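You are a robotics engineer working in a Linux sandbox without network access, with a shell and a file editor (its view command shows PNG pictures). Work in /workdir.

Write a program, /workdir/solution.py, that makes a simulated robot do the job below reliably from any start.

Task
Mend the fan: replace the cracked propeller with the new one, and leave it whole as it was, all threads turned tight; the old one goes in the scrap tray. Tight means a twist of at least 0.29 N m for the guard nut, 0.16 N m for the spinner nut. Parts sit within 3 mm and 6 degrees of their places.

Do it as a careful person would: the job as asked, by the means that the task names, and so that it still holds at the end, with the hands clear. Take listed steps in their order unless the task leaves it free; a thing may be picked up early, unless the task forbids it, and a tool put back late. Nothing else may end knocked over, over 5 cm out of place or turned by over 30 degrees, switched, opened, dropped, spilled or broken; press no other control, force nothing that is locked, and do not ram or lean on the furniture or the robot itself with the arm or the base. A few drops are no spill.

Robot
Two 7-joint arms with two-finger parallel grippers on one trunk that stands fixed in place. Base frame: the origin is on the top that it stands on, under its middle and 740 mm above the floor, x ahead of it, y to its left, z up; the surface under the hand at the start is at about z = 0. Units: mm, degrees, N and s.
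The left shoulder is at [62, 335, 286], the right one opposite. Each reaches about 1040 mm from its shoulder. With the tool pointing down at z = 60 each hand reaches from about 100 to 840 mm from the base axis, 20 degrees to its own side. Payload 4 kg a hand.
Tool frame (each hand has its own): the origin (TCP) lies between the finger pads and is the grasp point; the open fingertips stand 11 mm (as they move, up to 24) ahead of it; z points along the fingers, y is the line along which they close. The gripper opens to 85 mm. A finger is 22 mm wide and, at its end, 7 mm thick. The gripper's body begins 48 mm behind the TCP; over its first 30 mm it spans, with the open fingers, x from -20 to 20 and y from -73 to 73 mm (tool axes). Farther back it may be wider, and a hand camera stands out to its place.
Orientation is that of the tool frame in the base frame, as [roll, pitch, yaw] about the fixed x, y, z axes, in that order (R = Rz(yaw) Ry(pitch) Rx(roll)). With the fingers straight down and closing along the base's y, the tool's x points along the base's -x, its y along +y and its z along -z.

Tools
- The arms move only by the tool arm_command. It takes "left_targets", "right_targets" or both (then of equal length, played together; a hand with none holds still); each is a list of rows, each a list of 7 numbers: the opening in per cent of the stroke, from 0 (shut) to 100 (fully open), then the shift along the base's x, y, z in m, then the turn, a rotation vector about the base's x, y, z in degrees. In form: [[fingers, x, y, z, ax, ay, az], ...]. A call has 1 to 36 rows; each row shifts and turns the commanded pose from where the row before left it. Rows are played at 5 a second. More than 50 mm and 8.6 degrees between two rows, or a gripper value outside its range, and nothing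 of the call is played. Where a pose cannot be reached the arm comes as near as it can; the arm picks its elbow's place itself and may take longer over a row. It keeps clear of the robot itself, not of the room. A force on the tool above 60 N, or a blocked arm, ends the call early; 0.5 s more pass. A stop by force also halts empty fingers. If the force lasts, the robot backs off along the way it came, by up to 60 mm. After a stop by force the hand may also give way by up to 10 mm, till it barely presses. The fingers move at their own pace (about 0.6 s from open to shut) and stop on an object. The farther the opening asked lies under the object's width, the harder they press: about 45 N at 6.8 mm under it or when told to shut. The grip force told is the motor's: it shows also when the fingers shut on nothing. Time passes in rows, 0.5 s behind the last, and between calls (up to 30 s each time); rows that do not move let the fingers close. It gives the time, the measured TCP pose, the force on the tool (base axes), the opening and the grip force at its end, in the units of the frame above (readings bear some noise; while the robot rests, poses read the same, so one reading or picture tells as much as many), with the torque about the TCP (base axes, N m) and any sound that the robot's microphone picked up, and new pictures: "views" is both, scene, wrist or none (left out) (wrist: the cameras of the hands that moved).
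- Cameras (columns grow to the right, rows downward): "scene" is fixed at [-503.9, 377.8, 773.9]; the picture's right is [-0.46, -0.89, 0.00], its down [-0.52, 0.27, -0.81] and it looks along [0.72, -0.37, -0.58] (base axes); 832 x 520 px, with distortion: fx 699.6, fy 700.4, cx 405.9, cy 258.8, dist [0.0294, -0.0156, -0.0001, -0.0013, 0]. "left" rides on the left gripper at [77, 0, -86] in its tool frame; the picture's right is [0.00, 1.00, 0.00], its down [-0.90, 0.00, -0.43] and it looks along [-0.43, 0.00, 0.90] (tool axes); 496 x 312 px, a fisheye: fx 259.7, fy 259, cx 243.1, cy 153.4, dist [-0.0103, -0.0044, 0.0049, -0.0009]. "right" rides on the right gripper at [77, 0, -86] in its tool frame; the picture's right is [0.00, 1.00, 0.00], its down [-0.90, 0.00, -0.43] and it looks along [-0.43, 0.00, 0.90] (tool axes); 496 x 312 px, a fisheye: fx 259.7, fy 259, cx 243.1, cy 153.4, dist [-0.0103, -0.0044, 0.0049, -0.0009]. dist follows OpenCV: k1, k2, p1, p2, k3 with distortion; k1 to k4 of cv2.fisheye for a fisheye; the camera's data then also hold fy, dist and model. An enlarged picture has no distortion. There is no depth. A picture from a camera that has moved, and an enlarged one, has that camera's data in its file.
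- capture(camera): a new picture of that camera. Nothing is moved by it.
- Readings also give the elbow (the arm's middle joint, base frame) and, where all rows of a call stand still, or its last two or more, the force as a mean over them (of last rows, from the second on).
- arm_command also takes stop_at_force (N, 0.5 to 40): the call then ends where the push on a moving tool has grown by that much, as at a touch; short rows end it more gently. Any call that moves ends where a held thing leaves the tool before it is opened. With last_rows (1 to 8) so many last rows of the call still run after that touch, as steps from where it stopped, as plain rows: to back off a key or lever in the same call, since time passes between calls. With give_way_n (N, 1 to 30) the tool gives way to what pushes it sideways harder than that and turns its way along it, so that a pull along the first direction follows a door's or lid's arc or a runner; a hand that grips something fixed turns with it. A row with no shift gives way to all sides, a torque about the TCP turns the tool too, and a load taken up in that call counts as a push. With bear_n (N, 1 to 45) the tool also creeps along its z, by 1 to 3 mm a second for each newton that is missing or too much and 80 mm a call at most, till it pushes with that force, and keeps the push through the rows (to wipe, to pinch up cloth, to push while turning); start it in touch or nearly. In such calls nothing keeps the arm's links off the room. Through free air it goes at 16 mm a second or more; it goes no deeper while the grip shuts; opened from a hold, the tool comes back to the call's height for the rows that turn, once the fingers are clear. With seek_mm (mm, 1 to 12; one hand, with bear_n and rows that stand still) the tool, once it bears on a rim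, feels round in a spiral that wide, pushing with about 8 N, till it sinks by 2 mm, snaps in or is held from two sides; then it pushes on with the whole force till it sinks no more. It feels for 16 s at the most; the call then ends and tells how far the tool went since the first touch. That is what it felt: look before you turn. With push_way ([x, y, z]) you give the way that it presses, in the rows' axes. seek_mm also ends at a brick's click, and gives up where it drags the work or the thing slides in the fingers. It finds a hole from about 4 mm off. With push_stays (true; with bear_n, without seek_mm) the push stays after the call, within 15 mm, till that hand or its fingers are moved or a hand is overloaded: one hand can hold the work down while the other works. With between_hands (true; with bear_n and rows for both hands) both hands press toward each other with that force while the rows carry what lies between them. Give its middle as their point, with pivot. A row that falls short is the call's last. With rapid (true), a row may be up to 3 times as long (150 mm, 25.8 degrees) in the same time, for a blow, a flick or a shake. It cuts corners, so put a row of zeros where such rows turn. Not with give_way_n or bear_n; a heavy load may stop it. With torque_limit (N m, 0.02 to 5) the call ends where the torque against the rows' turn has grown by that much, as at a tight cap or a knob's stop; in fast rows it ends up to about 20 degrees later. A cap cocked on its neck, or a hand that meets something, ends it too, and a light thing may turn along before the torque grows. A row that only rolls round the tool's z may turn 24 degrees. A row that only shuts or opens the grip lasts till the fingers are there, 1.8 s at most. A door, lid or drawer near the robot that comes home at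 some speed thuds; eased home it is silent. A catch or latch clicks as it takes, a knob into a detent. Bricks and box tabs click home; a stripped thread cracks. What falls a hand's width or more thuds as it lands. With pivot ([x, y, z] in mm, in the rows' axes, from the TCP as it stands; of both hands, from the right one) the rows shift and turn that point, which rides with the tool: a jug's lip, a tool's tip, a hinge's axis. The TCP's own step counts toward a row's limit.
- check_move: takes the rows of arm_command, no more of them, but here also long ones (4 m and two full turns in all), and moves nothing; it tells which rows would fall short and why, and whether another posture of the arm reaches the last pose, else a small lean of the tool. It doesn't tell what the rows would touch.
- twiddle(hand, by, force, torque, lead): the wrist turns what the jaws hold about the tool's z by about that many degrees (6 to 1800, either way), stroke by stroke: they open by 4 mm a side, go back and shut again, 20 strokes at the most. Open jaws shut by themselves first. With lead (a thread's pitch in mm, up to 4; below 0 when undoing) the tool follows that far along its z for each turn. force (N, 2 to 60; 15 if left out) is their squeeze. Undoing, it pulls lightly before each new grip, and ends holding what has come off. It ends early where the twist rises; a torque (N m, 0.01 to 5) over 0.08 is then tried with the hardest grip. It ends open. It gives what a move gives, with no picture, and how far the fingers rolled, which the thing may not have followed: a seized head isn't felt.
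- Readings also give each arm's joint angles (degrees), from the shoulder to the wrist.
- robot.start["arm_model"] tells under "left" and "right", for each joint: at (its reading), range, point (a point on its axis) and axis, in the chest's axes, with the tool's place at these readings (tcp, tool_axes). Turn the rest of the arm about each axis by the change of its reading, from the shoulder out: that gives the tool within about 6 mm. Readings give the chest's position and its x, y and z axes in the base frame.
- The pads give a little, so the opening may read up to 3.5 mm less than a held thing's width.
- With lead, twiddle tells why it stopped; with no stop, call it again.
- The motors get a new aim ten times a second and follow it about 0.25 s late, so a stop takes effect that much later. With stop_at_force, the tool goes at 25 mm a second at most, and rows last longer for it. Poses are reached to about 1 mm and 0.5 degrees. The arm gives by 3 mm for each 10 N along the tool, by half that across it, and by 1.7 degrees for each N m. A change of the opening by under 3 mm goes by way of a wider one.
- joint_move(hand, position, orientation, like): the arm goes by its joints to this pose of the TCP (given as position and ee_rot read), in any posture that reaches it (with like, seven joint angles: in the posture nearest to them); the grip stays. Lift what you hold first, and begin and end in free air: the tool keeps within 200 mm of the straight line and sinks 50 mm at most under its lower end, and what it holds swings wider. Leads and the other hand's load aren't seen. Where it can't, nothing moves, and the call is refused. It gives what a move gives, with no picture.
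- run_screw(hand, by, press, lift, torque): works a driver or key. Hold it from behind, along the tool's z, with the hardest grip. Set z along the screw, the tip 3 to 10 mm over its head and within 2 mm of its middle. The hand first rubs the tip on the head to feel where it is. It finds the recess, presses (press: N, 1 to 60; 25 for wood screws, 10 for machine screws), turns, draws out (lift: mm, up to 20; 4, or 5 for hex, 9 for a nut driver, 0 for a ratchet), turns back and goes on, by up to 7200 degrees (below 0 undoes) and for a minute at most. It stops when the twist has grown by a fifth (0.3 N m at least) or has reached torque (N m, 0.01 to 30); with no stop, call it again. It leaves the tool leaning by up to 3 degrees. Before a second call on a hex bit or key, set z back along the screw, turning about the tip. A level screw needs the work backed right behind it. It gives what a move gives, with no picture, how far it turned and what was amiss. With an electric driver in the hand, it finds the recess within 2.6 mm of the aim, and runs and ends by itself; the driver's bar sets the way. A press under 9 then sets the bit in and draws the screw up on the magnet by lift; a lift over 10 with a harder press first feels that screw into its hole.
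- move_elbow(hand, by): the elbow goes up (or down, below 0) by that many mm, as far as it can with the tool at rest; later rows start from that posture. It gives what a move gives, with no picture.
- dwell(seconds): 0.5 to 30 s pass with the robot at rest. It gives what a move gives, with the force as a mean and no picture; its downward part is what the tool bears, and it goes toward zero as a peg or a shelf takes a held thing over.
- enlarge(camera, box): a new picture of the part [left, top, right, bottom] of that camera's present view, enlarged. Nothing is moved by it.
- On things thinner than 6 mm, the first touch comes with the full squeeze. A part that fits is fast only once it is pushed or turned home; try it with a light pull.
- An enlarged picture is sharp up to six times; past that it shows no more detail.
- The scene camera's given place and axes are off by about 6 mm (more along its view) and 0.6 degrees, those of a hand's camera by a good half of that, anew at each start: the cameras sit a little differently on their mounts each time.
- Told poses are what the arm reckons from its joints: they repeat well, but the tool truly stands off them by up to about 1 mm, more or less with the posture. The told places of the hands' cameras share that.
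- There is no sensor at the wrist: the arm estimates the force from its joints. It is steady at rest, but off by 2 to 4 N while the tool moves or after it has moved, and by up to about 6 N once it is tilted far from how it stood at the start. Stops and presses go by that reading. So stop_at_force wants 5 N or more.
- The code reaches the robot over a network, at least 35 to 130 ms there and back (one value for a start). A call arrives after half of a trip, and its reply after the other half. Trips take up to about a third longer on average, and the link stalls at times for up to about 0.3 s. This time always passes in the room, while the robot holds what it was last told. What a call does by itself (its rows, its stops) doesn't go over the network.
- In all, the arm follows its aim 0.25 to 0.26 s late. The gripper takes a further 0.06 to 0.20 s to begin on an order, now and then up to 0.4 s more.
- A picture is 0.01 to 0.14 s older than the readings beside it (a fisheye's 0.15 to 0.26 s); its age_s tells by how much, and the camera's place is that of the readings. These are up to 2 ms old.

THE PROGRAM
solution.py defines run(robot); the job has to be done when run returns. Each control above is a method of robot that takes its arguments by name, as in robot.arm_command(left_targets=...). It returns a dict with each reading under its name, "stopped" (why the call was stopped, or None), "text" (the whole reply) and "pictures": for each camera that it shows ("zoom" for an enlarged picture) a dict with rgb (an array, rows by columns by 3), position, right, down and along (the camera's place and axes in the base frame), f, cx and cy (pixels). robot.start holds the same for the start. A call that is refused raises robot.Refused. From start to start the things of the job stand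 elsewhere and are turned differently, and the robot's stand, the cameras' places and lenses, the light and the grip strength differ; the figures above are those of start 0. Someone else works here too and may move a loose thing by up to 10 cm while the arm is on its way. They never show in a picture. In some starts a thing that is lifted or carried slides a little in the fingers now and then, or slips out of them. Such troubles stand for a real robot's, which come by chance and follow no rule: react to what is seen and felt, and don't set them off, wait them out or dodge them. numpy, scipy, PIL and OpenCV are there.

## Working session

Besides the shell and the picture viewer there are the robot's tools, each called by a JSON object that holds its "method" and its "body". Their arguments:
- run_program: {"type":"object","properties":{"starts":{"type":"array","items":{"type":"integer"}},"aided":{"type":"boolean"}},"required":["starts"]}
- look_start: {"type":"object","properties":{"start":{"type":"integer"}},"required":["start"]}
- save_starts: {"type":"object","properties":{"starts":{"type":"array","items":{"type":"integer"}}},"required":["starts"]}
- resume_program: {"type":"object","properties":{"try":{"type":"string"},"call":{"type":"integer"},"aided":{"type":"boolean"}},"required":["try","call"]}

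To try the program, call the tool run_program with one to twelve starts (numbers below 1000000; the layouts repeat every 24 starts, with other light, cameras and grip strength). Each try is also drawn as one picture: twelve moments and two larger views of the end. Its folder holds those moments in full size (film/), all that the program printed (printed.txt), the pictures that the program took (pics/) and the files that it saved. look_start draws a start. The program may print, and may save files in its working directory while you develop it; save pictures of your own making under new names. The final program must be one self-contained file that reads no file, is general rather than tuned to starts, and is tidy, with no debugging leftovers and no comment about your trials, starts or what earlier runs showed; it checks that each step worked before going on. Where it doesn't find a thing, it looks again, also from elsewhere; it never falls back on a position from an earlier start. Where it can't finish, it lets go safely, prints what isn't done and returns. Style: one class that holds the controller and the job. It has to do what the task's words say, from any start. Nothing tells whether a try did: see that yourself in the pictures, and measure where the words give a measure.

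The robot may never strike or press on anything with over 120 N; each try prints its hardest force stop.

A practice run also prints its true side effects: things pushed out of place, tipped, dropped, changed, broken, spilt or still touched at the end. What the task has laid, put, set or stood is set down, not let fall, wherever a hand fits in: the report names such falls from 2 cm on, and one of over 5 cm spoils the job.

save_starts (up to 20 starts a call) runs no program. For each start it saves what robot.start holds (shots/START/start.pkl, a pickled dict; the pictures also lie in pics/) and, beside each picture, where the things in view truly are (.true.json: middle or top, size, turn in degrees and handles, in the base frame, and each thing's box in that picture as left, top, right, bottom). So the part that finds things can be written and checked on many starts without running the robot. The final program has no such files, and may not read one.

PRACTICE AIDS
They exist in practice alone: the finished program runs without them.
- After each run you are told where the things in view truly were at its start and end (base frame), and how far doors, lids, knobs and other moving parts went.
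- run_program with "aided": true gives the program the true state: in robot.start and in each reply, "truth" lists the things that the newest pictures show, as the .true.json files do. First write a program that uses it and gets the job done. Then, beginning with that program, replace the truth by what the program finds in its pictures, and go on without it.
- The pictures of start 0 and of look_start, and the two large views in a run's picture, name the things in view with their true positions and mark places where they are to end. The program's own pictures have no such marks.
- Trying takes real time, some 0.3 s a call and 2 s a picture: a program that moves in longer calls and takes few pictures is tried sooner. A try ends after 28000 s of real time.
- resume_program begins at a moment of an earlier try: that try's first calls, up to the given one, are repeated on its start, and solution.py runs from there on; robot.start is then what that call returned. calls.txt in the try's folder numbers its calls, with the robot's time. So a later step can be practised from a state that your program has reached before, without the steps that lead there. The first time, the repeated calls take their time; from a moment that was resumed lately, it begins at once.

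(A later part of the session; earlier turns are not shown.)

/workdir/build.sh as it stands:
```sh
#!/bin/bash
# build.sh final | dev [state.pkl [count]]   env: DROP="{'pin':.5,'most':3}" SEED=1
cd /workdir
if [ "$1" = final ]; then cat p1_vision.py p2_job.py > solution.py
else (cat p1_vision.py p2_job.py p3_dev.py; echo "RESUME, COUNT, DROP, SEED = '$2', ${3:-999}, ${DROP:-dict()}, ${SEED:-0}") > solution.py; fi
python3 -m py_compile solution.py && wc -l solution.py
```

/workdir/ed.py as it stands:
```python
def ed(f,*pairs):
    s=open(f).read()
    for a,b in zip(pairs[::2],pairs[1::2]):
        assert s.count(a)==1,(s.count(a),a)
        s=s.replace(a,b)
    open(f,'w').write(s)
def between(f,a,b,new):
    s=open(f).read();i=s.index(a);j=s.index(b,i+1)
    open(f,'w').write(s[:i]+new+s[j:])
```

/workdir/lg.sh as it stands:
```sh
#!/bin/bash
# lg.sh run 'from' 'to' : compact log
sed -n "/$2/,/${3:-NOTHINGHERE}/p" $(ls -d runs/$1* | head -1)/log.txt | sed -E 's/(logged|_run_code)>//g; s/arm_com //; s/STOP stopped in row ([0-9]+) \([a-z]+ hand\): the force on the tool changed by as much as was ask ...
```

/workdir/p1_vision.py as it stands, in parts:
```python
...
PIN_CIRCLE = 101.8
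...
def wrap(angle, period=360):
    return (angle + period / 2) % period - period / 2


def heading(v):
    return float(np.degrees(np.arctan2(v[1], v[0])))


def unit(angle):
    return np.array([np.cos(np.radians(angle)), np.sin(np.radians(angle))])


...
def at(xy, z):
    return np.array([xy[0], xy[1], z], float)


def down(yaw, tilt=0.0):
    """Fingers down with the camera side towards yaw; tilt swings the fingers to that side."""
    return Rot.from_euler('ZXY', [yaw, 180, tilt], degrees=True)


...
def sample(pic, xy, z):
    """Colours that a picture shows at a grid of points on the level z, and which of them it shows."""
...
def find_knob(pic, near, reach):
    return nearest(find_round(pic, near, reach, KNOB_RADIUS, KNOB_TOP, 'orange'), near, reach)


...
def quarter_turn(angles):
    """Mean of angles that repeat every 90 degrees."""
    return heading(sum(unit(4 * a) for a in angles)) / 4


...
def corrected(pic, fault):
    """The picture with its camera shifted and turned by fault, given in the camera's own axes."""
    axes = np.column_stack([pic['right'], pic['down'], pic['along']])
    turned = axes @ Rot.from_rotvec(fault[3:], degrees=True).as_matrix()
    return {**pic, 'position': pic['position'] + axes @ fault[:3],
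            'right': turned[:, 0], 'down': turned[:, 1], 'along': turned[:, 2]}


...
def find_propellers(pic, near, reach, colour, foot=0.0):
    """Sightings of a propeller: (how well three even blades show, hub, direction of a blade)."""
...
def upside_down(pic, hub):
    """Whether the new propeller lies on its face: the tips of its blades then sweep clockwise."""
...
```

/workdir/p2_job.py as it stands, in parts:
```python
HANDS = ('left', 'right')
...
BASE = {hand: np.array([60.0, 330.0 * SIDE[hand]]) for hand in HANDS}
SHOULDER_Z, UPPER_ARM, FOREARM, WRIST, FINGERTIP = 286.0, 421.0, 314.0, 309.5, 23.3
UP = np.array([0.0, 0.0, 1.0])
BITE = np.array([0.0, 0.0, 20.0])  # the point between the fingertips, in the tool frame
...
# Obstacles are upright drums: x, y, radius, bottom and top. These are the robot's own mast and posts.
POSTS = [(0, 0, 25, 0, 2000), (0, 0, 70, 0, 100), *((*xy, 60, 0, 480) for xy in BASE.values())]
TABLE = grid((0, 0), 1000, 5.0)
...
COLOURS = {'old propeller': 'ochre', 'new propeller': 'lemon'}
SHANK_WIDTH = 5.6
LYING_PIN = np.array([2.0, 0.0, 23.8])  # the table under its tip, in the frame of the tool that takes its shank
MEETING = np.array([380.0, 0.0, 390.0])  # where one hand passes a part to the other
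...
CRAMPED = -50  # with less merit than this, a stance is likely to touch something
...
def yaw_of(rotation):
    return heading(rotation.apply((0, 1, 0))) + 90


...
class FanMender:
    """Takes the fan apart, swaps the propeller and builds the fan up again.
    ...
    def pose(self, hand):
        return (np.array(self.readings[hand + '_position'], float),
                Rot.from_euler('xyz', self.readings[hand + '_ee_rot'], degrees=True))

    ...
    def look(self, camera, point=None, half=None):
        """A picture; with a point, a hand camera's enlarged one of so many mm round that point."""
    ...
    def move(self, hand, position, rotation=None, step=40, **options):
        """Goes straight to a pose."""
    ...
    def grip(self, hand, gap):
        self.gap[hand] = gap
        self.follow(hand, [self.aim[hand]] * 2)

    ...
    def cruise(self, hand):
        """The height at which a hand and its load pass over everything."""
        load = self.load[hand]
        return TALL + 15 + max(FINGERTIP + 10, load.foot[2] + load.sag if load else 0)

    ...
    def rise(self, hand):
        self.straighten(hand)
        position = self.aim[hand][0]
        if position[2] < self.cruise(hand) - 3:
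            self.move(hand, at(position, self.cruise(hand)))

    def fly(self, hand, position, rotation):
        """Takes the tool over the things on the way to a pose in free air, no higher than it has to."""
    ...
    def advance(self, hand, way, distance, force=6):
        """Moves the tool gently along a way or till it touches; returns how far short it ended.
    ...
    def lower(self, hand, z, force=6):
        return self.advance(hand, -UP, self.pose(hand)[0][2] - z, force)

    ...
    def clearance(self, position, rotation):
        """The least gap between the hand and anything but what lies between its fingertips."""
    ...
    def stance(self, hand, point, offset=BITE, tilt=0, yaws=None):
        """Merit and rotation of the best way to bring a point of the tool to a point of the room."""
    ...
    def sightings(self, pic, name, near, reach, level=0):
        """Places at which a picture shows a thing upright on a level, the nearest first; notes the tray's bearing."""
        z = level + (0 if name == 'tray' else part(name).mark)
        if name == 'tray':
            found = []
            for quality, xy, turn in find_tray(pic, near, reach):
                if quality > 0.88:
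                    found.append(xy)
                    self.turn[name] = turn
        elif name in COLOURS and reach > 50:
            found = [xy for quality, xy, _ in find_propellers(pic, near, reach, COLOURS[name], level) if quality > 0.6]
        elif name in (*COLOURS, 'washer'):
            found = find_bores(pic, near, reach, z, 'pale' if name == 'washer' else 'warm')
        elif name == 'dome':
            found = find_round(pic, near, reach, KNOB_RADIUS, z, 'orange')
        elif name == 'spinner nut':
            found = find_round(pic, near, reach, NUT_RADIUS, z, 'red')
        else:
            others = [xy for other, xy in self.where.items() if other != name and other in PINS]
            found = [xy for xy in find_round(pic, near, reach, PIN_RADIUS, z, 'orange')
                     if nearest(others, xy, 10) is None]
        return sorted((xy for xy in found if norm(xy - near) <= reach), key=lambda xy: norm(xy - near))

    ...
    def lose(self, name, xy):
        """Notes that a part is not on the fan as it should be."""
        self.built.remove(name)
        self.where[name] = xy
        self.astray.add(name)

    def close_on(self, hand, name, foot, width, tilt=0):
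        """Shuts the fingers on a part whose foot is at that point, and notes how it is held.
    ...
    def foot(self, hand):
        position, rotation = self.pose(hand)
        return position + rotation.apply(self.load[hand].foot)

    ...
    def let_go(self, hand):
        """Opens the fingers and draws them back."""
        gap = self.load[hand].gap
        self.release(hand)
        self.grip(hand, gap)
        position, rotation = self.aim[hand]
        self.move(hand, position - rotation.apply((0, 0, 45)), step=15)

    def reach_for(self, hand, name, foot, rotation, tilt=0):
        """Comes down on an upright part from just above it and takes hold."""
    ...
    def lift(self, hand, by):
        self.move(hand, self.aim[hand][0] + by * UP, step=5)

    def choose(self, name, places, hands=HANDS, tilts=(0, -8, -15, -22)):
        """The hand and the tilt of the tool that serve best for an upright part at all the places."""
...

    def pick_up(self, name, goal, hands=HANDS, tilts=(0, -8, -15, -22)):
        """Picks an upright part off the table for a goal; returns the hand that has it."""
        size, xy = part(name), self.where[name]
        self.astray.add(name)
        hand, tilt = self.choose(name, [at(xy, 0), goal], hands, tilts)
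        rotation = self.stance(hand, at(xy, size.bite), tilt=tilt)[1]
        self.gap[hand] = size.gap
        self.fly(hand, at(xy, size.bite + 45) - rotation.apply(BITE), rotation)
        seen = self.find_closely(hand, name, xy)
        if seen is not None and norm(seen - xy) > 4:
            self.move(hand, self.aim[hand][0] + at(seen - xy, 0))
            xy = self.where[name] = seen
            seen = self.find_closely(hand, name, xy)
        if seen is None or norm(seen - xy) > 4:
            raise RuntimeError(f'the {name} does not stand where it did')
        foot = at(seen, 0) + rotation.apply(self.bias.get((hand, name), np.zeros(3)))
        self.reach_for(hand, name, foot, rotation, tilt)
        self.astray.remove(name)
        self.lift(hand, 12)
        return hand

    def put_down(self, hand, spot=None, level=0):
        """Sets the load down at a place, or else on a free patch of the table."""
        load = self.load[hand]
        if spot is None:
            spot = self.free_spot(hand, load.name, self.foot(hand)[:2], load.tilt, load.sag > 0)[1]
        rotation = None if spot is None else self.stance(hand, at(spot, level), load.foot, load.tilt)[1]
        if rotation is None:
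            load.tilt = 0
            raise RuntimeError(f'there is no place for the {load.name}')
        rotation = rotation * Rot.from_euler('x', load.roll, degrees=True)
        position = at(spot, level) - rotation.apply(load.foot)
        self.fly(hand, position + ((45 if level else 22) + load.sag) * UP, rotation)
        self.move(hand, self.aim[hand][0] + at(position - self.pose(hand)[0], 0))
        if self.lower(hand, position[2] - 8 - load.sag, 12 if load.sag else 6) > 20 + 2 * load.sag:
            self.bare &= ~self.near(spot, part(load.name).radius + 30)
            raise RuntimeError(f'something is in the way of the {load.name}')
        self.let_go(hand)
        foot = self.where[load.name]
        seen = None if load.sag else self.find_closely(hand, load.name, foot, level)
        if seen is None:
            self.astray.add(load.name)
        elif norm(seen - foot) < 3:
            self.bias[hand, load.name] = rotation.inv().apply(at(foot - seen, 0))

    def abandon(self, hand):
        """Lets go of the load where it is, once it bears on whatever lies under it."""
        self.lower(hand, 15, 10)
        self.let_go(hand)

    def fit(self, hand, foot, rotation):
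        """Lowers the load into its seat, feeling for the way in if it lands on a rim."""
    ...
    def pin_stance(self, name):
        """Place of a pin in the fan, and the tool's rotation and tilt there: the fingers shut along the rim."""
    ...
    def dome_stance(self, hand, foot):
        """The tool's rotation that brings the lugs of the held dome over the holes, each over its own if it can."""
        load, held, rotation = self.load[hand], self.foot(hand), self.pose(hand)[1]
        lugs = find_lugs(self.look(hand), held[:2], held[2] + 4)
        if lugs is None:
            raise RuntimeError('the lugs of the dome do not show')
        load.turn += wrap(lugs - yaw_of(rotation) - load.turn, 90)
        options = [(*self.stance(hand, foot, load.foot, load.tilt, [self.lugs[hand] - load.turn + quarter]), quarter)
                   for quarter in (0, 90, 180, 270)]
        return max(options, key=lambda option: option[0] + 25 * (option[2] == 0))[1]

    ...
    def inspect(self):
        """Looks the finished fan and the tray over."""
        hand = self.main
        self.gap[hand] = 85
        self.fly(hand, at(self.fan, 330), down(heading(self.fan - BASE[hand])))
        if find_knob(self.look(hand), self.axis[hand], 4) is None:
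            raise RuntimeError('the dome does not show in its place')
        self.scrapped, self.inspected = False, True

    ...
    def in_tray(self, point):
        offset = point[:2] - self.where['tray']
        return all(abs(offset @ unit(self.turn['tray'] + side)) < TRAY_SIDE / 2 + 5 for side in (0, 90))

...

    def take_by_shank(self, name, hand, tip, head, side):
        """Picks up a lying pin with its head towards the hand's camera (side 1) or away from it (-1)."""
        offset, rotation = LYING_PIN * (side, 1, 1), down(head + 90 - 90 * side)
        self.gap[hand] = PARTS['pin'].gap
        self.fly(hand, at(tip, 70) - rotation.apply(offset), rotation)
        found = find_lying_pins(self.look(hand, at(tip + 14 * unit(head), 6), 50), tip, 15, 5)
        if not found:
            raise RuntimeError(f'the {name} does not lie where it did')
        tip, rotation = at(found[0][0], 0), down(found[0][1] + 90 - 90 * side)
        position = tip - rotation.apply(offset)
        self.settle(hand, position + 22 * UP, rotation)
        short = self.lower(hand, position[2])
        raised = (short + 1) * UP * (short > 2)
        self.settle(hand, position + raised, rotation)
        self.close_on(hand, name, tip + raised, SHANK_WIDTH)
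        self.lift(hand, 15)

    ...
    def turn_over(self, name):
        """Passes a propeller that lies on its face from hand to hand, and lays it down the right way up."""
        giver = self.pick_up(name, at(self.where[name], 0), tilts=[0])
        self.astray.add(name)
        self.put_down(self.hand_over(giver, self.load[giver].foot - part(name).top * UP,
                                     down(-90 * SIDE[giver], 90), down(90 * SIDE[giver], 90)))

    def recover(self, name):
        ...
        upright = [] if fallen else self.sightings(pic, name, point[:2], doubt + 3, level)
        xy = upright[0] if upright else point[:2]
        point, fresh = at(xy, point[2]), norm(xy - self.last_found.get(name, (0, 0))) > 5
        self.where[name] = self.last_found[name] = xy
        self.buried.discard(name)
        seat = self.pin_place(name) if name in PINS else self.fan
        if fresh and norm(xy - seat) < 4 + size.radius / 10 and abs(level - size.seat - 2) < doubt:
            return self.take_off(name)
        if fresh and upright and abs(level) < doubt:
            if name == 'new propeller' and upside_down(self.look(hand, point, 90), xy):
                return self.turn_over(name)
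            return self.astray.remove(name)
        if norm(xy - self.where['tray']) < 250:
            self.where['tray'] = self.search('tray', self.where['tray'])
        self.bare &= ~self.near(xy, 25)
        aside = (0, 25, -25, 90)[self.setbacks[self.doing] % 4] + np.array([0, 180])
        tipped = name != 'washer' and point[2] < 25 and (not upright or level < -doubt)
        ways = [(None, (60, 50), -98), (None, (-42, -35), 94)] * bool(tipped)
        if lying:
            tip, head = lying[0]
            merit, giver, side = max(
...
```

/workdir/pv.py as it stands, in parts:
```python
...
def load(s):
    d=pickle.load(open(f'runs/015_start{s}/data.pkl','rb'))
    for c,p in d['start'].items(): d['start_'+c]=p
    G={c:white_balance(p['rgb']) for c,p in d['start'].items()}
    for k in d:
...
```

```bash
cd /workdir && cp p2_job.py p2_v5b.py && cp p1_vision.py p1_v5b.py && cat > e11.py <<'E'
from ed import *
between('p1_vision.py','def find_lugs(','def quarter_turn(','''def lug_contrast(pic, axis, z):
    """How much like a lug the ring round a guard looks on the level z: a row of half degrees for each quarter."""
    xy = axis + unit(np.arange(0, 360, 0.5)).T[:, None] * np.linspace(PIN_CIRCLE - 1, PIN_CIRCLE + 5, 7)[:, None]
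    rgb, seen = sample(pic, xy, z)
    light, seen = np.log(rgb.mean(2) + 10).mean(1), seen.all(1)
    contrast = (np.roll(light, 18) + np.roll(light, -18)) / 2 - light
    contrast *= seen & np.roll(seen, 18) & np.roll(seen, -18)
    return gaussian_filter1d(contrast, 5, mode='wrap').reshape(4, -1)


def find_lugs(pic, axis, z):
    """Bearing, to a quarter turn, of the dome's four lugs on the level z, or None."""
    score = lug_contrast(pic, axis, z).sum(0)
    return score.argmax() / 2 if score.max() > 1 else None


def stray_lugs(pic, axis, bearing):
    """Whether the fan shows at least three lugs beside the pins' holes, which lie at that bearing."""
    beside = abs(wrap(np.arange(0, 90, 0.5) - bearing, 90)) > 11
    return np.sort(lug_contrast(pic, axis, 107), axis=0)[1, beside].max() > 0.25


''')
E
python3 e11.py && cat > t25.py <<'E'
import pickle,glob,sys,re
exec(open('p1_vision.py').read()+open('p2_job.py').read())
vals={'gauge':[], 'inspect':[]}
for d in sorted(glob.glob('runs/03[04]*')+glob.glob('runs/029*')):
    L=open(d+'/log.txt').read()
    st=sorted(glob.glob(d+'/state*.pkl'))[-1]; s=pickle.load(open(st,'rb'))
    for h,w,n in re.findall(r'\d+ capture (\w+) \S*(gauge|inspect)\S* pic (\d+)',L):
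        n=int(n); pic=pickle.load(open(f'{d}/look{n:03d}.pkl','rb')); pic['rgb']=cv2.imread(f'{d}/look{n:03d}.png')[...,::-1]
        if w=='gauge': pic=corrected(pic,s['fault'][h])
        beside = abs(wrap(np.arange(0, 90, 0.5) - s['lugs'][h], 90)) > 11
        c=np.sort(lug_contrast(pic, s['axis'][h], 107), axis=0)
        vals[w].append((round(float(c[1, beside].max()),2),round(float(c[2, beside].max()),2),d[5:],n))
for w,v in vals.items(): print(w,len(v),sorted(v)[::-1][:6])
E
python3 t25.py
```

```text
gauge 168 [(0.14, 0.24, '029_start13', 8), (0.14, 0.18, '030_start13', 8), (0.14, 0.16, '034_start109', 8), (0.12, 0.64, '034_start85', 8), (0.11, 0.16, '034_start101', 11), (0.08, 0.17, '030_start13', 10)]
inspect 12 [(0.41, 0.62, '034_start88', 42), (0.02, 0.05, '029_start4', 84), (0.02, 0.03, '034_start98', 83), (0.01, 0.05, '034_start93', 36), (0.01, 0.05, '034_start105', 37), (0.01, 0.03, '034_start94', 37)]
```

```bash
cd /workdir && cat > e12.py <<'E'
from ed import *
f='p2_job.py'
ed(f,"*((*xy, 60, 0, 480) for xy in BASE.values())]","*((*xy, 66, 0, 480) for xy in BASE.values())]",
"SHANK_WIDTH = 5.6\n","KNOB_FACET = 30  # the angle from one flat of the dome's knob to the next\nBLADE_WAIST = 56.0  # how far from the hub a blade is widest\nSHANK_WIDTH = 5.6\n",
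'''    def pick_up(self, name, goal,''','''    def square_up(self, hand, xy, rotation):
        """A rotation near the given one that brings the pads onto flats of the knob; off them, the dome creeps round."""
        lugs = find_lugs(self.look(hand), xy, 4)
        if lugs is None:
            raise RuntimeError('the lugs of the dome do not show')
        self.turn['dome'] += wrap(lugs - self.turn['dome'], 90)
        return Rot.from_euler('z', wrap(lugs - yaw_of(rotation), KNOB_FACET), degrees=True) * rotation

    def pick_up(self, name, goal,''',
'''        self.reach_for(hand, name, foot, rotation, tilt)
        self.astray.remove(name)
''','''        if name == 'dome':
            rotation = self.square_up(hand, seen, rotation)
        self.reach_for(hand, name, foot, rotation, tilt)
        self.astray.remove(name)
''',
'''        load, held, rotation = self.load[hand], self.foot(hand), self.pose(hand)[1]
        lugs = find_lugs(self.look(hand), held[:2], held[2] + 4)
        if lugs is None:
            raise RuntimeError('the lugs of the dome do not show')
        load.turn += wrap(lugs - yaw_of(rotation) - load.turn, 90)
''','''        load = self.load[hand]
''',
'''            self.let_go(hand)
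            del self.where[name]

''','''            self.let_go(hand)
            del self.where[name]
        if name == 'dome' and not self.dome_seated(hand):
            self.lose(name, self.fan)
            raise RuntimeError('the dome has missed its seat')

    def dome_seated(self, hand):
        """Whether the dome, seen from above, sits in the middle with its lugs over the holes."""
        self.gap[hand] = 85
        self.fly(hand, at(self.fan, 330), down(heading(self.fan - BASE[hand])))
        pic, axis = self.look(hand), self.axis[hand]
        return find_knob(pic, axis, 4) is not None and not stray_lugs(pic, axis, self.lugs[hand])

''',
'''        hand = self.main
        self.gap[hand] = 85
        self.fly(hand, at(self.fan, 330), down(heading(self.fan - BASE[hand])))
        if find_knob(self.look(hand), self.axis[hand], 4) is None:
''','''        if not self.dome_seated(self.main):
''',
'''    def take_by_shank(''','''    def drag(self, name, hub, blade):
        """Draws a propeller along the table, by its handiest blade, to where there is more room round its hub."""
        tries = self.setbacks[self.doing]
        self.setbacks[self.doing] += 1
        grips = [(*self.stance(hand, at(hub + BLADE_WAIST * unit(bearing), 20), yaws=(bearing, bearing + 180)),
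                  hand, bearing) for hand in HANDS for bearing in blade + np.array([0, 120, 240])]
        grips = sorted((grip for grip in grips if grip[0] > CRAMPED), key=lambda grip: -grip[0])[:2]
        if not grips:
            raise RuntimeError(f'no hand can reach a blade of the {name}')
        _, rotation, hand, bearing = grips[tries // 2 % len(grips)]
        position = at(hub + BLADE_WAIST * unit(bearing), FINGERTIP - 1.5)
        way = max(unit(np.arange(0, 360, 20)).T, key=lambda way: (
            self.stance(hand, at(hub + DRAG * way, 20))[0]
            + min(self.clearance(position + at(DRAG * way, 0), rotation), 0)))
        self.gap[hand] = 85
        self.rise(hand)
        self.fly(hand, position + 60 * UP, rotation)
        if self.lower(hand, position[2]) > 4:
            raise RuntimeError(f'the hand met something on its way to the {name}')
        self.close_on(hand, name, at(hub, 0), 0)
        self.advance(hand, at(way, 0), DRAG, 10)
        self.let_go(hand)

    def take_by_shank(''',
"SHANK_WIDTH = 5.6\n","DRAG = 50.0  # how far a propeller is drawn at a time\nSHANK_WIDTH = 5.6\n",
'''        if fresh and upright and abs(level) < doubt:
            if name == 'new propeller' and upside_down(self.look(hand, point, 90), xy):
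                return self.turn_over(name)
            return self.astray.remove(name)
''','''        if upright and abs(level) < doubt:
            pic = self.look(hand, point, 90) if name in COLOURS else pic
            if fresh and name == 'new propeller' and upside_down(pic, xy):
                return self.turn_over(name)
            if fresh:
                return self.astray.remove(name)
            if name in COLOURS and not self.in_tray(point) and self.setbacks[self.doing] % 3 < 2:
                for _, _, blade in find_propellers(pic, xy, 5, COLOURS[name]):
                    if max(self.stance(hand, at(xy, size.bite))[0] for hand in HANDS) < 0:
                        return self.drag(name, xy, blade)
''')
E
python3 e12.py; cat > t26.py <<'E'
import pickle,glob,time
exec(open('p1_vision.py').read()+open('p2_job.py').read())
np.set_printoptions(precision=0,suppress=True,linewidth=200)
for d in sorted(glob.glob('runs/034*')+glob.glob('runs/030*')):
    f=sorted(glob.glob(f'{d}/state*.pkl'))[4]
    m=FanMender.__new__(FanMender); m.__dict__.update(pickle.load(open(f,'rb')))
    out=[]
    for k in range(1,5):
        xy,r,t=m.pin_stance(f'pin {k}'); out.append((t,round(m.stance(m.main,at(xy,117),tilt=t)[0])))
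    m.built=[]
    xy=m.where['new propeller']; h,t=m.choose('new propeller',[at(xy,0),at(m.fan,94)]); me,r=m.stance(h,at(xy,21.5),BITE,t)
    print(d[5:],m.fan,out,'prop',xy,h,t,round(me))
E
python3 t26.py
```

```text
030_start11 [160.  50.] [(0, 3), (0, 3), (0, 2), (0, 3)] prop [ 114. -154.] left 0 28
030_start12 [ 159. -150.] [(0, 1), (0, 1), (-12, -19), (0, 4)] prop [  82. -530.] right -8 27
030_start13 [ 161. -149.] [(0, -2), (0, 3), (-12, -10), (0, 4)] prop [  -4. -168.] left 0 5
030_start15 [ 160. -149.] [(0, -1), (0, 2), (-12, -14), (12, -16)] prop [  86. -532.] right -8 24
030_start16 [160. 149.] [(0, 0), (12, -8), (-12, -16), (0, 4)] prop [   0. -166.] left 0 26
030_start17 [160. 150.] [(0, 5), (-12, -16), (0, 3), (0, 1)] prop [  82. -152.] left 0 26
030_start21 [ 190. -101.] [(0, 2), (0, 2), (0, 4), (0, -5)] prop [ 370. -150.] right 0 26
030_start9 [159. -50.] [(0, 3), (0, 2), (0, 1), (0, 2)] prop [ -18. -160.] left 0 28
034_start101 [159.  50.] [(12, -2), (0, 3), (0, 2), (0, 2)] prop [  52. -188.] left 0 6
034_start104 [159.  50.] [(0, 3), (0, 3), (0, 2), (0, 3)] prop [  64. -188.] left 0 5
034_start105 [161. -49.] [(0, 4), (0, -1), (0, 2), (0, 4)] prop [ -14. -162.] left 0 28
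034_start109 [ 160. -150.] [(0, 4), (0, 2), (0, 3), (-12, -18)] prop [  -2. -174.] left 0 3
034_start85 [ 160. -149.] [(0, -1), (0, 1), (-12, -14), (0, 5)] prop [   0. -170.] left 0 1
034_start87 [ 160. -151.] [(0, 1), (0, 5), (-12, -17), (12, -36)] prop [  92. -536.] right -8 24
034_start88 [159. 151.] [(12, -8), (-12, -16), (0, 3), (0, 2)] prop [  -4. -154.] left 0 28
034_start90 [160.  50.] [(12, -15), (0, 3), (0, 2), (0, 2)] prop [  42. -158.] left 0 24
034_start91 [ 161. -150.] [(0, 3), (0, -1), (0, 3), (-12, -11)] prop [ 152. -546.] right -8 30
034_start93 [ 191. -100.] [(0, 3), (0, 0), (0, 4), (0, -4)] prop [ 370. -156.] right 0 26
034_start94 [161. 150.] [(0, 0), (12, -30), (-12, -15), (0, 4)] prop [  92. -174.] left 0 21
034_start98 [159.  51.] [(0, 3), (0, 3), (0, 2), (0, 2)] prop [  16. -158.] left 0 26
```

```bash
cd /workdir && cat > e13.py <<'E'
from ed import *
f='p2_job.py'
ed(f,"*((*xy, 66, 0, 480) for xy in BASE.values())]","*((*xy, 60, 0, 480) for xy in BASE.values())]",
'''                for _, _, blade in find_propellers(pic, xy, 5, COLOURS[name]):
                    if max(self.stance(hand, at(xy, size.bite))[0] for hand in HANDS) < 0:
                        return self.drag(name, xy, blade)
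''','''                for _, _, blade in find_propellers(pic, xy, 5, COLOURS[name]):
                    return self.drag(name, xy, blade)
''')
between(f,"    def drag(","    def take_by_shank(",'''    def drag(self, name, hub, blade):
        """Draws a propeller along the table, by its handiest blade, to where there is more room round its hub."""
        merit, rotation, hand, bearing = max(
            ((*self.stance(hand, at(hub + BLADE_WAIST * unit(bearing), 20), yaws=(bearing, bearing + 180)),
              hand, bearing) for hand in HANDS for bearing in blade + np.array([0, 120, 240])),
            key=lambda grip: grip[0])
        if merit < CRAMPED:
            raise RuntimeError(f'no hand can reach a blade of the {name}')
        position = at(hub + BLADE_WAIST * unit(bearing), FINGERTIP - 1.5)
        way = max(unit(np.arange(0, 360, 20)).T,
                  key=lambda way: self.stance(hand, at(hub + DRAG * way, 20))[0]
                  + min(self.clearance(position + at(DRAG * way, 0), rotation), 0))
        self.gap[hand] = 85
        self.rise(hand)
        self.fly(hand, position + 60 * UP, rotation)
        if self.lower(hand, position[2]) > 4:
            raise RuntimeError(f'the hand met something on its way to the {name}')
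        self.close_on(hand, name, at(hub, 0), 0)
        self.advance(hand, at(way, 0), DRAG, 10)
        self.let_go(hand)
        self.setbacks[self.doing] += 1

''')
E
python3 e13.py; python3 t26.py | grep -E '87|94|109'; ls runs/034_start109/state02* | head -4; ./build.sh dev /workdir/runs/034_start109/state0210.pkl 9
```

```text
034_start109 [ 160. -150.] [(0, 4), (0, 2), (0, 3), (-12, -18)] prop [  -2. -174.] left 0 3
034_start87 [ 160. -151.] [(0, 1), (0, 5), (-12, -17), (12, -36)] prop [  92. -536.] right -8 24
034_start94 [161. 150.] [(0, 0), (12, -30), (-12, -15), (0, 4)] prop [  92. -174.] left 0 24
runs/034_start109/state0200.pkl
runs/034_start109/state0208.pkl
runs/034_start109/state0210.pkl
runs/034_start109/state0224.pkl
1650 solution.py
```

{"method": "resume_program", "body": {"try": "034_start109", "call": 210, "aided": true}}

```text
start 109: the program ran to its end; ended at 731 s after 94 calls; force stops 0; side effects: none; picture: runs/036_start109/film.png
truly, at the start (base frame, mm): lower wire guard middle [160.0, -150.0, 90.0], turned -90.0 degrees; new propeller middle [-12.0, -175.0, 13.0], turned -122.0 degrees; domed wire guard middle [160.0, -150.0, 137.0], turned -90.0 degrees; guard nut middle [160.0, -150.0, 79.0], turned -90.0 degrees; spinner nut middle [160.0, -150.0, 135.0], turned -90.0 degrees; rim pin middle [232.0, -222.0, 111.0], turned -90.0 degrees; rim pin middle [232.0, -78.0, 111.0], turned -90.0 degrees; rim pin middle [88.0, -78.0, 111.0], turned -90.0 degrees; rim pin middle [88.0, -222.0, 111.0], turned -90.0 degrees; cracked propeller middle [157.0, -155.0, 107.0], turned -90.0 degrees; scrap top [238.0, -338.0, 4.0], turned -82.0 degrees; leaflet middle [455.0, 185.0, 133.0], turned -101.0 degrees
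truly, at the end (base frame, mm): lower wire guard middle [160.0, -150.0, 90.0], turned -90.0 degrees; new propeller middle [13.0, -241.0, 13.0], turned -173.0 degrees; thrust washer middle [396.0, -136.0, 3.0], turned -66.0 degrees; domed wire guard middle [206.0, 176.0, 33.0], turned -77.0 degrees; guard nut middle [160.0, -150.0, 79.0], turned -102.0 degrees; spinner nut middle [450.0, -155.0, 9.0], turned -58.0 degrees; rim pin middle [385.0, -192.0, 14.0], turned -103.0 degrees; rim pin middle [343.0, -135.0, 14.0], turned 46.0 degrees; rim pin middle [216.0, 21.0, 14.0], turned 11.0 degrees; rim pin middle [150.0, 30.0, 14.0], turned -88.0 degrees; cracked propeller middle [230.0, -336.0, 17.0], turned -159.0 degrees; scrap top [238.0, -338.0, 4.0], turned -82.0 degrees; leaflet middle [455.0, 185.0, 133.0], turned -101.0 degrees; scrap tray middle [238.0, -338.0, 15.0], turned -82.0 degrees
recover the new propeller: the fingers did not shut on the new propeller
put the new propeller on: the left arm did not get through
recover the new propeller: no hand can reach a blade of the new propeller
recover the new propeller: the right arm did not get through
recover the new propeller: no hand can reach a blade of the new propeller
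recover the new propeller: no hand can reach a blade of the new propeller
recover the new propeller: the right arm did not get through
recover the new propeller: no hand can reach a blade of the new propeller
The fan is mended.
calls 304 pics 65 t 731.2 dev drops 0
```

```bash
cd /workdir; ./sm.sh 036_start109 | cut -c1-200; W=150 ./lg.sh 036_start109 'drag' '^=====' | head -16
```

```text
   located new propeller ('left', ([  19.93, -234.64,   12.8 ])) | true ['[14, -239, 13] -121 t0', '[206, 176, 33] -77 t0', '[450, -155, 9] -58 t0', '[385, -192, 14] -103 t0', '[343, -135, 14] 46 t0',
!!!!! the fingers did not shut on the new propeller
== recover the new propeller call 224
   located new propeller ('left', ([  19.11, -239.4 ,   14.41])) | true ['[13, -241, 13] -173 t0']
== put the new propeller on call 232
    233 l logged>put_on>pick_up>fly  p [2.3, -209.7, 249.3] r [-179.9, -3.8, -127.4] w 48.4 q [69, 41, -52, 73, 31, 77, 9]  ['left : row 10 (row 10: the arm would meet the other arm; short by 2.0 mm a
!!!!! the left arm did not get through
== recover the new propeller call 234
   located new propeller ('left', ([  17.92, -238.71,   15.25])) | true ['[13, -241, 13] -173 t0']
!!!!! no hand can reach a blade of the new propeller
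== recover the new propeller call 242
   located new propeller ('left', ([  17.78, -239.74,   14.24])) | true ['[13, -241, 13] -173 t0']
    257 r recover>fetch>fly>move  p [-19.6, -167.5, 156.4] r [-179.9, 21.8, 116.0] w 60.5 q [73, 24, -55, 127, 17, 62, -24]  ["right : row 4 (row 4: the arm would meet the robot's body; short by 12.0 
!!!!! the right arm did not get through
== recover the new propeller call 258
   located new propeller ('left', ([  18.72, -239.71,   18.28])) | true ['[13, -241, 13] -173 t0']
!!!!! no hand can reach a blade of the new propeller
== recover the new propeller call 267
   located new propeller ('left', ([  17.83, -240.05,   14.31])) | true ['[13, -241, 13] -173 t0']
!!!!! no hand can reach a blade of the new propeller
== recover the new propeller call 275
   located new propeller ('left', ([  17.9 , -240.56,   15.27])) | true ['[13, -241, 13] -173 t0']
    290 r recover>fetch>fly>move  p [-19.6, -167.9, 158.4] r [179.7, 21.8, 115.5] w 60.5 q [68, 28, -64, 127, 20, 64, -31]  ["right : row 4 (row 4: the arm would meet the robot's body; short by 13.0 m
!!!!! the right arm did not get through
== recover the new propeller call 291
   located new propeller ('left', ([  17.72, -240.  ,   14.25])) | true ['[13, -241, 13] -173 t0']
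!!!!! no hand can reach a blade of the new propeller
== clear the hands call 301
== clear the hands call 304
219 t=568.4 l rise>move  p [-5.7,-182.4,323.3] r [-180.0,-12.0,-63.8] F [0.9,-4.0,-0.4] w 85.2 q [83,24,-29,77,21,74,-50]  
220 t=574.0 l recover>drag>fly  p [-13.1,-187.3,192.0] r [179.9,-0.3,122.7] F [0.7,-2.3,0.9] w 85.2 q [65,53,-70,79,49,82,103]  
221 t=575.5 l fly>move  p [-12.8,-186.9,81.2] r [179.9,-0.3,122.8] F [0.4,-1.4,1.5] w 85.2 q [66,61,-64,86,57,70,98]  
222 t=578.7 l advance>move {'saf': 6} p [-12.5,-187.1,22.3] r [179.9,-0.3,122.8] F [0.5,-2.1,2.3] w 85.2 q [67,65,-60,88,61,64,95]  
223 t=581.0 l close_on>grip  p [-14.9,-191.4,34.3] r [-179.3,0.9,122.7] F [-1.2,-1.4,20.5] w 0.0 q [67,64,-60,89,61,63,95]  
224 t=583.3 l close_on>grip  p [-14.9,-191.3,34.1] r [-179.3,1.0,122.7] F [0.4,-3.1,1.0] w 85.2 q [67,64,-60,89,61,63,95]  
!!!!! the fingers did not shut on the new propeller
===== recover the new propeller wall 28717 t 583.3 call 224
```

```bash
cd /workdir && cat > e14.py <<'E'
from ed import *
f='p2_job.py'
ed(f,"BLADE_WAIST = 56.0  # how far from the hub a blade is widest\n","BLADE_MIDDLE = 55.0  # from the hub\n")
between(f,"    def drag(","    def take_by_shank(",'''    def drag(self, name, hub, blade):
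        """Bears on a propeller's handiest blade with shut fingers and draws it to where its hub has more room."""
        points = [at(hub + BLADE_MIDDLE * unit(blade + third), 20) for third in (0, 120, 240)]
        merit, rotation, hand, point = max(
            ((*self.stance(hand, point), hand, point) for hand, point in product(HANDS, points)), key=lambda way: way[0])
        if merit < CRAMPED:
            raise RuntimeError(f'no hand can reach a blade of the {name}')
        position = point - rotation.apply(BITE)
        shifts = [at(DRAG * unit(heading(point[:2] - hub) + aside), 0) for aside in range(-90, 91, 15)]
        shift = max(shifts, key=lambda shift: self.stance(hand, at(hub, 20) + shift)[0]
                    + 2 * min(self.clearance(position + shift, rotation), 0))
        self.gap[hand] = 0
        self.rise(hand)
        self.fly(hand, position + 30 * UP, rotation)
        if self.lower(hand, FINGERTIP) > 25:
            raise RuntimeError(f'the hand met something on its way to the {name}')
        self.move(hand, self.aim[hand][0] + shift, step=5, bear_n=8, stop_at_force=20)
        self.lift(hand, 30)
        self.where[name] = hub + shift[:2]
        self.setbacks[self.doing] += 1

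''')
E
python3 e14.py; ./build.sh dev /workdir/runs/034_start109/state0210.pkl 4
```

```text
1649 solution.py
```

{"method": "resume_program", "body": {"try": "034_start109", "call": 210, "aided": true}}

```text
start 109: the program ran to its end; ended at 652 s after 61 calls; force stops 0; side effects: none; picture: runs/037_start109/film.png
truly, at the start (base frame, mm): lower wire guard middle [160.0, -150.0, 90.0], turned -90.0 degrees; new propeller middle [-12.0, -175.0, 13.0], turned -122.0 degrees; domed wire guard middle [160.0, -150.0, 137.0], turned -90.0 degrees; guard nut middle [160.0, -150.0, 79.0], turned -90.0 degrees; spinner nut middle [160.0, -150.0, 135.0], turned -90.0 degrees; rim pin middle [232.0, -222.0, 111.0], turned -90.0 degrees; rim pin middle [232.0, -78.0, 111.0], turned -90.0 degrees; rim pin middle [88.0, -78.0, 111.0], turned -90.0 degrees; rim pin middle [88.0, -222.0, 111.0], turned -90.0 degrees; cracked propeller middle [157.0, -155.0, 107.0], turned -90.0 degrees; scrap top [238.0, -338.0, 4.0], turned -82.0 degrees; leaflet middle [455.0, 185.0, 133.0], turned -101.0 degrees
truly, at the end (base frame, mm): lower wire guard middle [160.0, -150.0, 90.0], turned -90.0 degrees; new propeller middle [165.0, -153.0, 107.0], turned 3.0 degrees; thrust washer middle [160.0, -150.0, 123.0], turned -90.0 degrees; domed wire guard middle [206.0, 176.0, 33.0], turned -77.0 degrees; guard nut middle [160.0, -150.0, 79.0], turned -102.0 degrees; spinner nut middle [450.0, -155.0, 9.0], turned -58.0 degrees; rim pin middle [385.0, -192.0, 14.0], turned -103.0 degrees; rim pin middle [343.0, -135.0, 14.0], turned 46.0 degrees; rim pin middle [216.0, 21.0, 14.0], turned 11.0 degrees; rim pin middle [150.0, 30.0, 14.0], turned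 -88.0 degrees; cracked propeller middle [230.0, -336.0, 17.0], turned -159.0 degrees; scrap top [238.0, -338.0, 4.0], turned -82.0 degrees; leaflet middle [455.0, 185.0, 133.0], turned -101.0 degrees; scrap tray middle [238.0, -338.0, 15.0], turned -82.0 degrees
The fan is mended.
calls 271 pics 41 t 652.2 dev drops 0
```

```bash
cd /workdir; ./sm.sh 037_start109 | cut -c1-160; W=260 ./lg.sh 037_start109 'drag' '^=====' | head -16
```

```text
   located new propeller ('left', ([  19.92, -234.64,   12.81])) | true ['[14, -239, 13] -121 t0', '[396, -136, 3] -66 t0', '[206, 176, 33] -77 t0', '[450, -155
== recover the new propeller call 225
   located new propeller ('left', ([ -11.35, -211.58,   14.78])) | true ['[-18, -217, 13] -121 t0']
== put the new propeller on call 233
== put the washer on call 253
== clear the hands call 269
== clear the hands call 271
219 t=568.6 l rise>move  p [-5.6,-182.5,322.9] r [-179.9,-12.3,-63.8] F [1.7,-3.9,-0.8] w 0.0 q [83,24,-29,77,21,73,-50]  
220 t=571.4 l recover>drag>fly  p [-12.5,-187.7,252.8] r [-179.9,0.0,-128.0] F [-0.2,-3.6,2.4] w 0.0 q [74,38,-45,73,27,79,10]  
221 t=573.2 l fly>move  p [-12.5,-187.9,70.0] r [-179.9,0.0,-127.9] F [-1.4,-1.1,2.2] w 0.0 q [76,50,-38,88,36,55,2]  
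222 t=575.9 l advance>move {'saf': 6} p [-13.0,-188.0,33.0] r [-179.9,-0.1,-127.9] F [0.7,-1.1,1.2] w 0.0 q [77,53,-36,89,38,50,0] TOUCH10 
223 t=577.0 l advance>move {'saf': 6} p [-12.8,-188.4,32.8] r [-179.9,-0.1,-127.9] F [0.8,-2.4,1.9] w 0.0 q [77,54,-36,89,38,50,0] TOUCH2 
224 t=580.0 l recover>drag>move {'bear_n': 8,'saf': 20} p [-50.8,-154.1,29.7] r [-179.8,-0.3,-128.0] F [1.3,-4.3,7.0] w 0.0 q [82,51,-35,95,38,46,-6]  
225 t=582.2 l lift>move  p [-50.1,-154.3,56.4] r [-179.8,-0.3,-128.0] F [-0.3,-2.5,0.8] w 0.0 q [81,49,-37,94,36,49,-5]  
===== recover the new propeller wall 29071 t 582.2 call 225
```

```bash
cd /workdir && awk 'length>120 {print FILENAME": "FNR": "length}' p1_vision.py p2_job.py; wc -l p1_vision.py p2_job.py p3_dev.py; cat build.sh
```

```text
p2_job.py: 602: 121
p2_job.py: 952: 121
  388 p1_vision.py
 1144 p2_job.py
  116 p3_dev.py
 1648 total
#!/bin/bash
# build.sh final | dev [state.pkl [count]]   env: DROP="{'pin':.5,'most':3}" SEED=1
cd /workdir
if [ "$1" = final ]; then cat p1_vision.py p2_job.py > solution.py
else (cat p1_vision.py p2_job.py p3_dev.py; echo "RESUME, COUNT, DROP, SEED = '$2', ${3:-999}, ${DROP:-dict()}, ${SEED:-0}") > solution.py; fi
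python3 -m py_compile solution.py && wc -l solution.py
```

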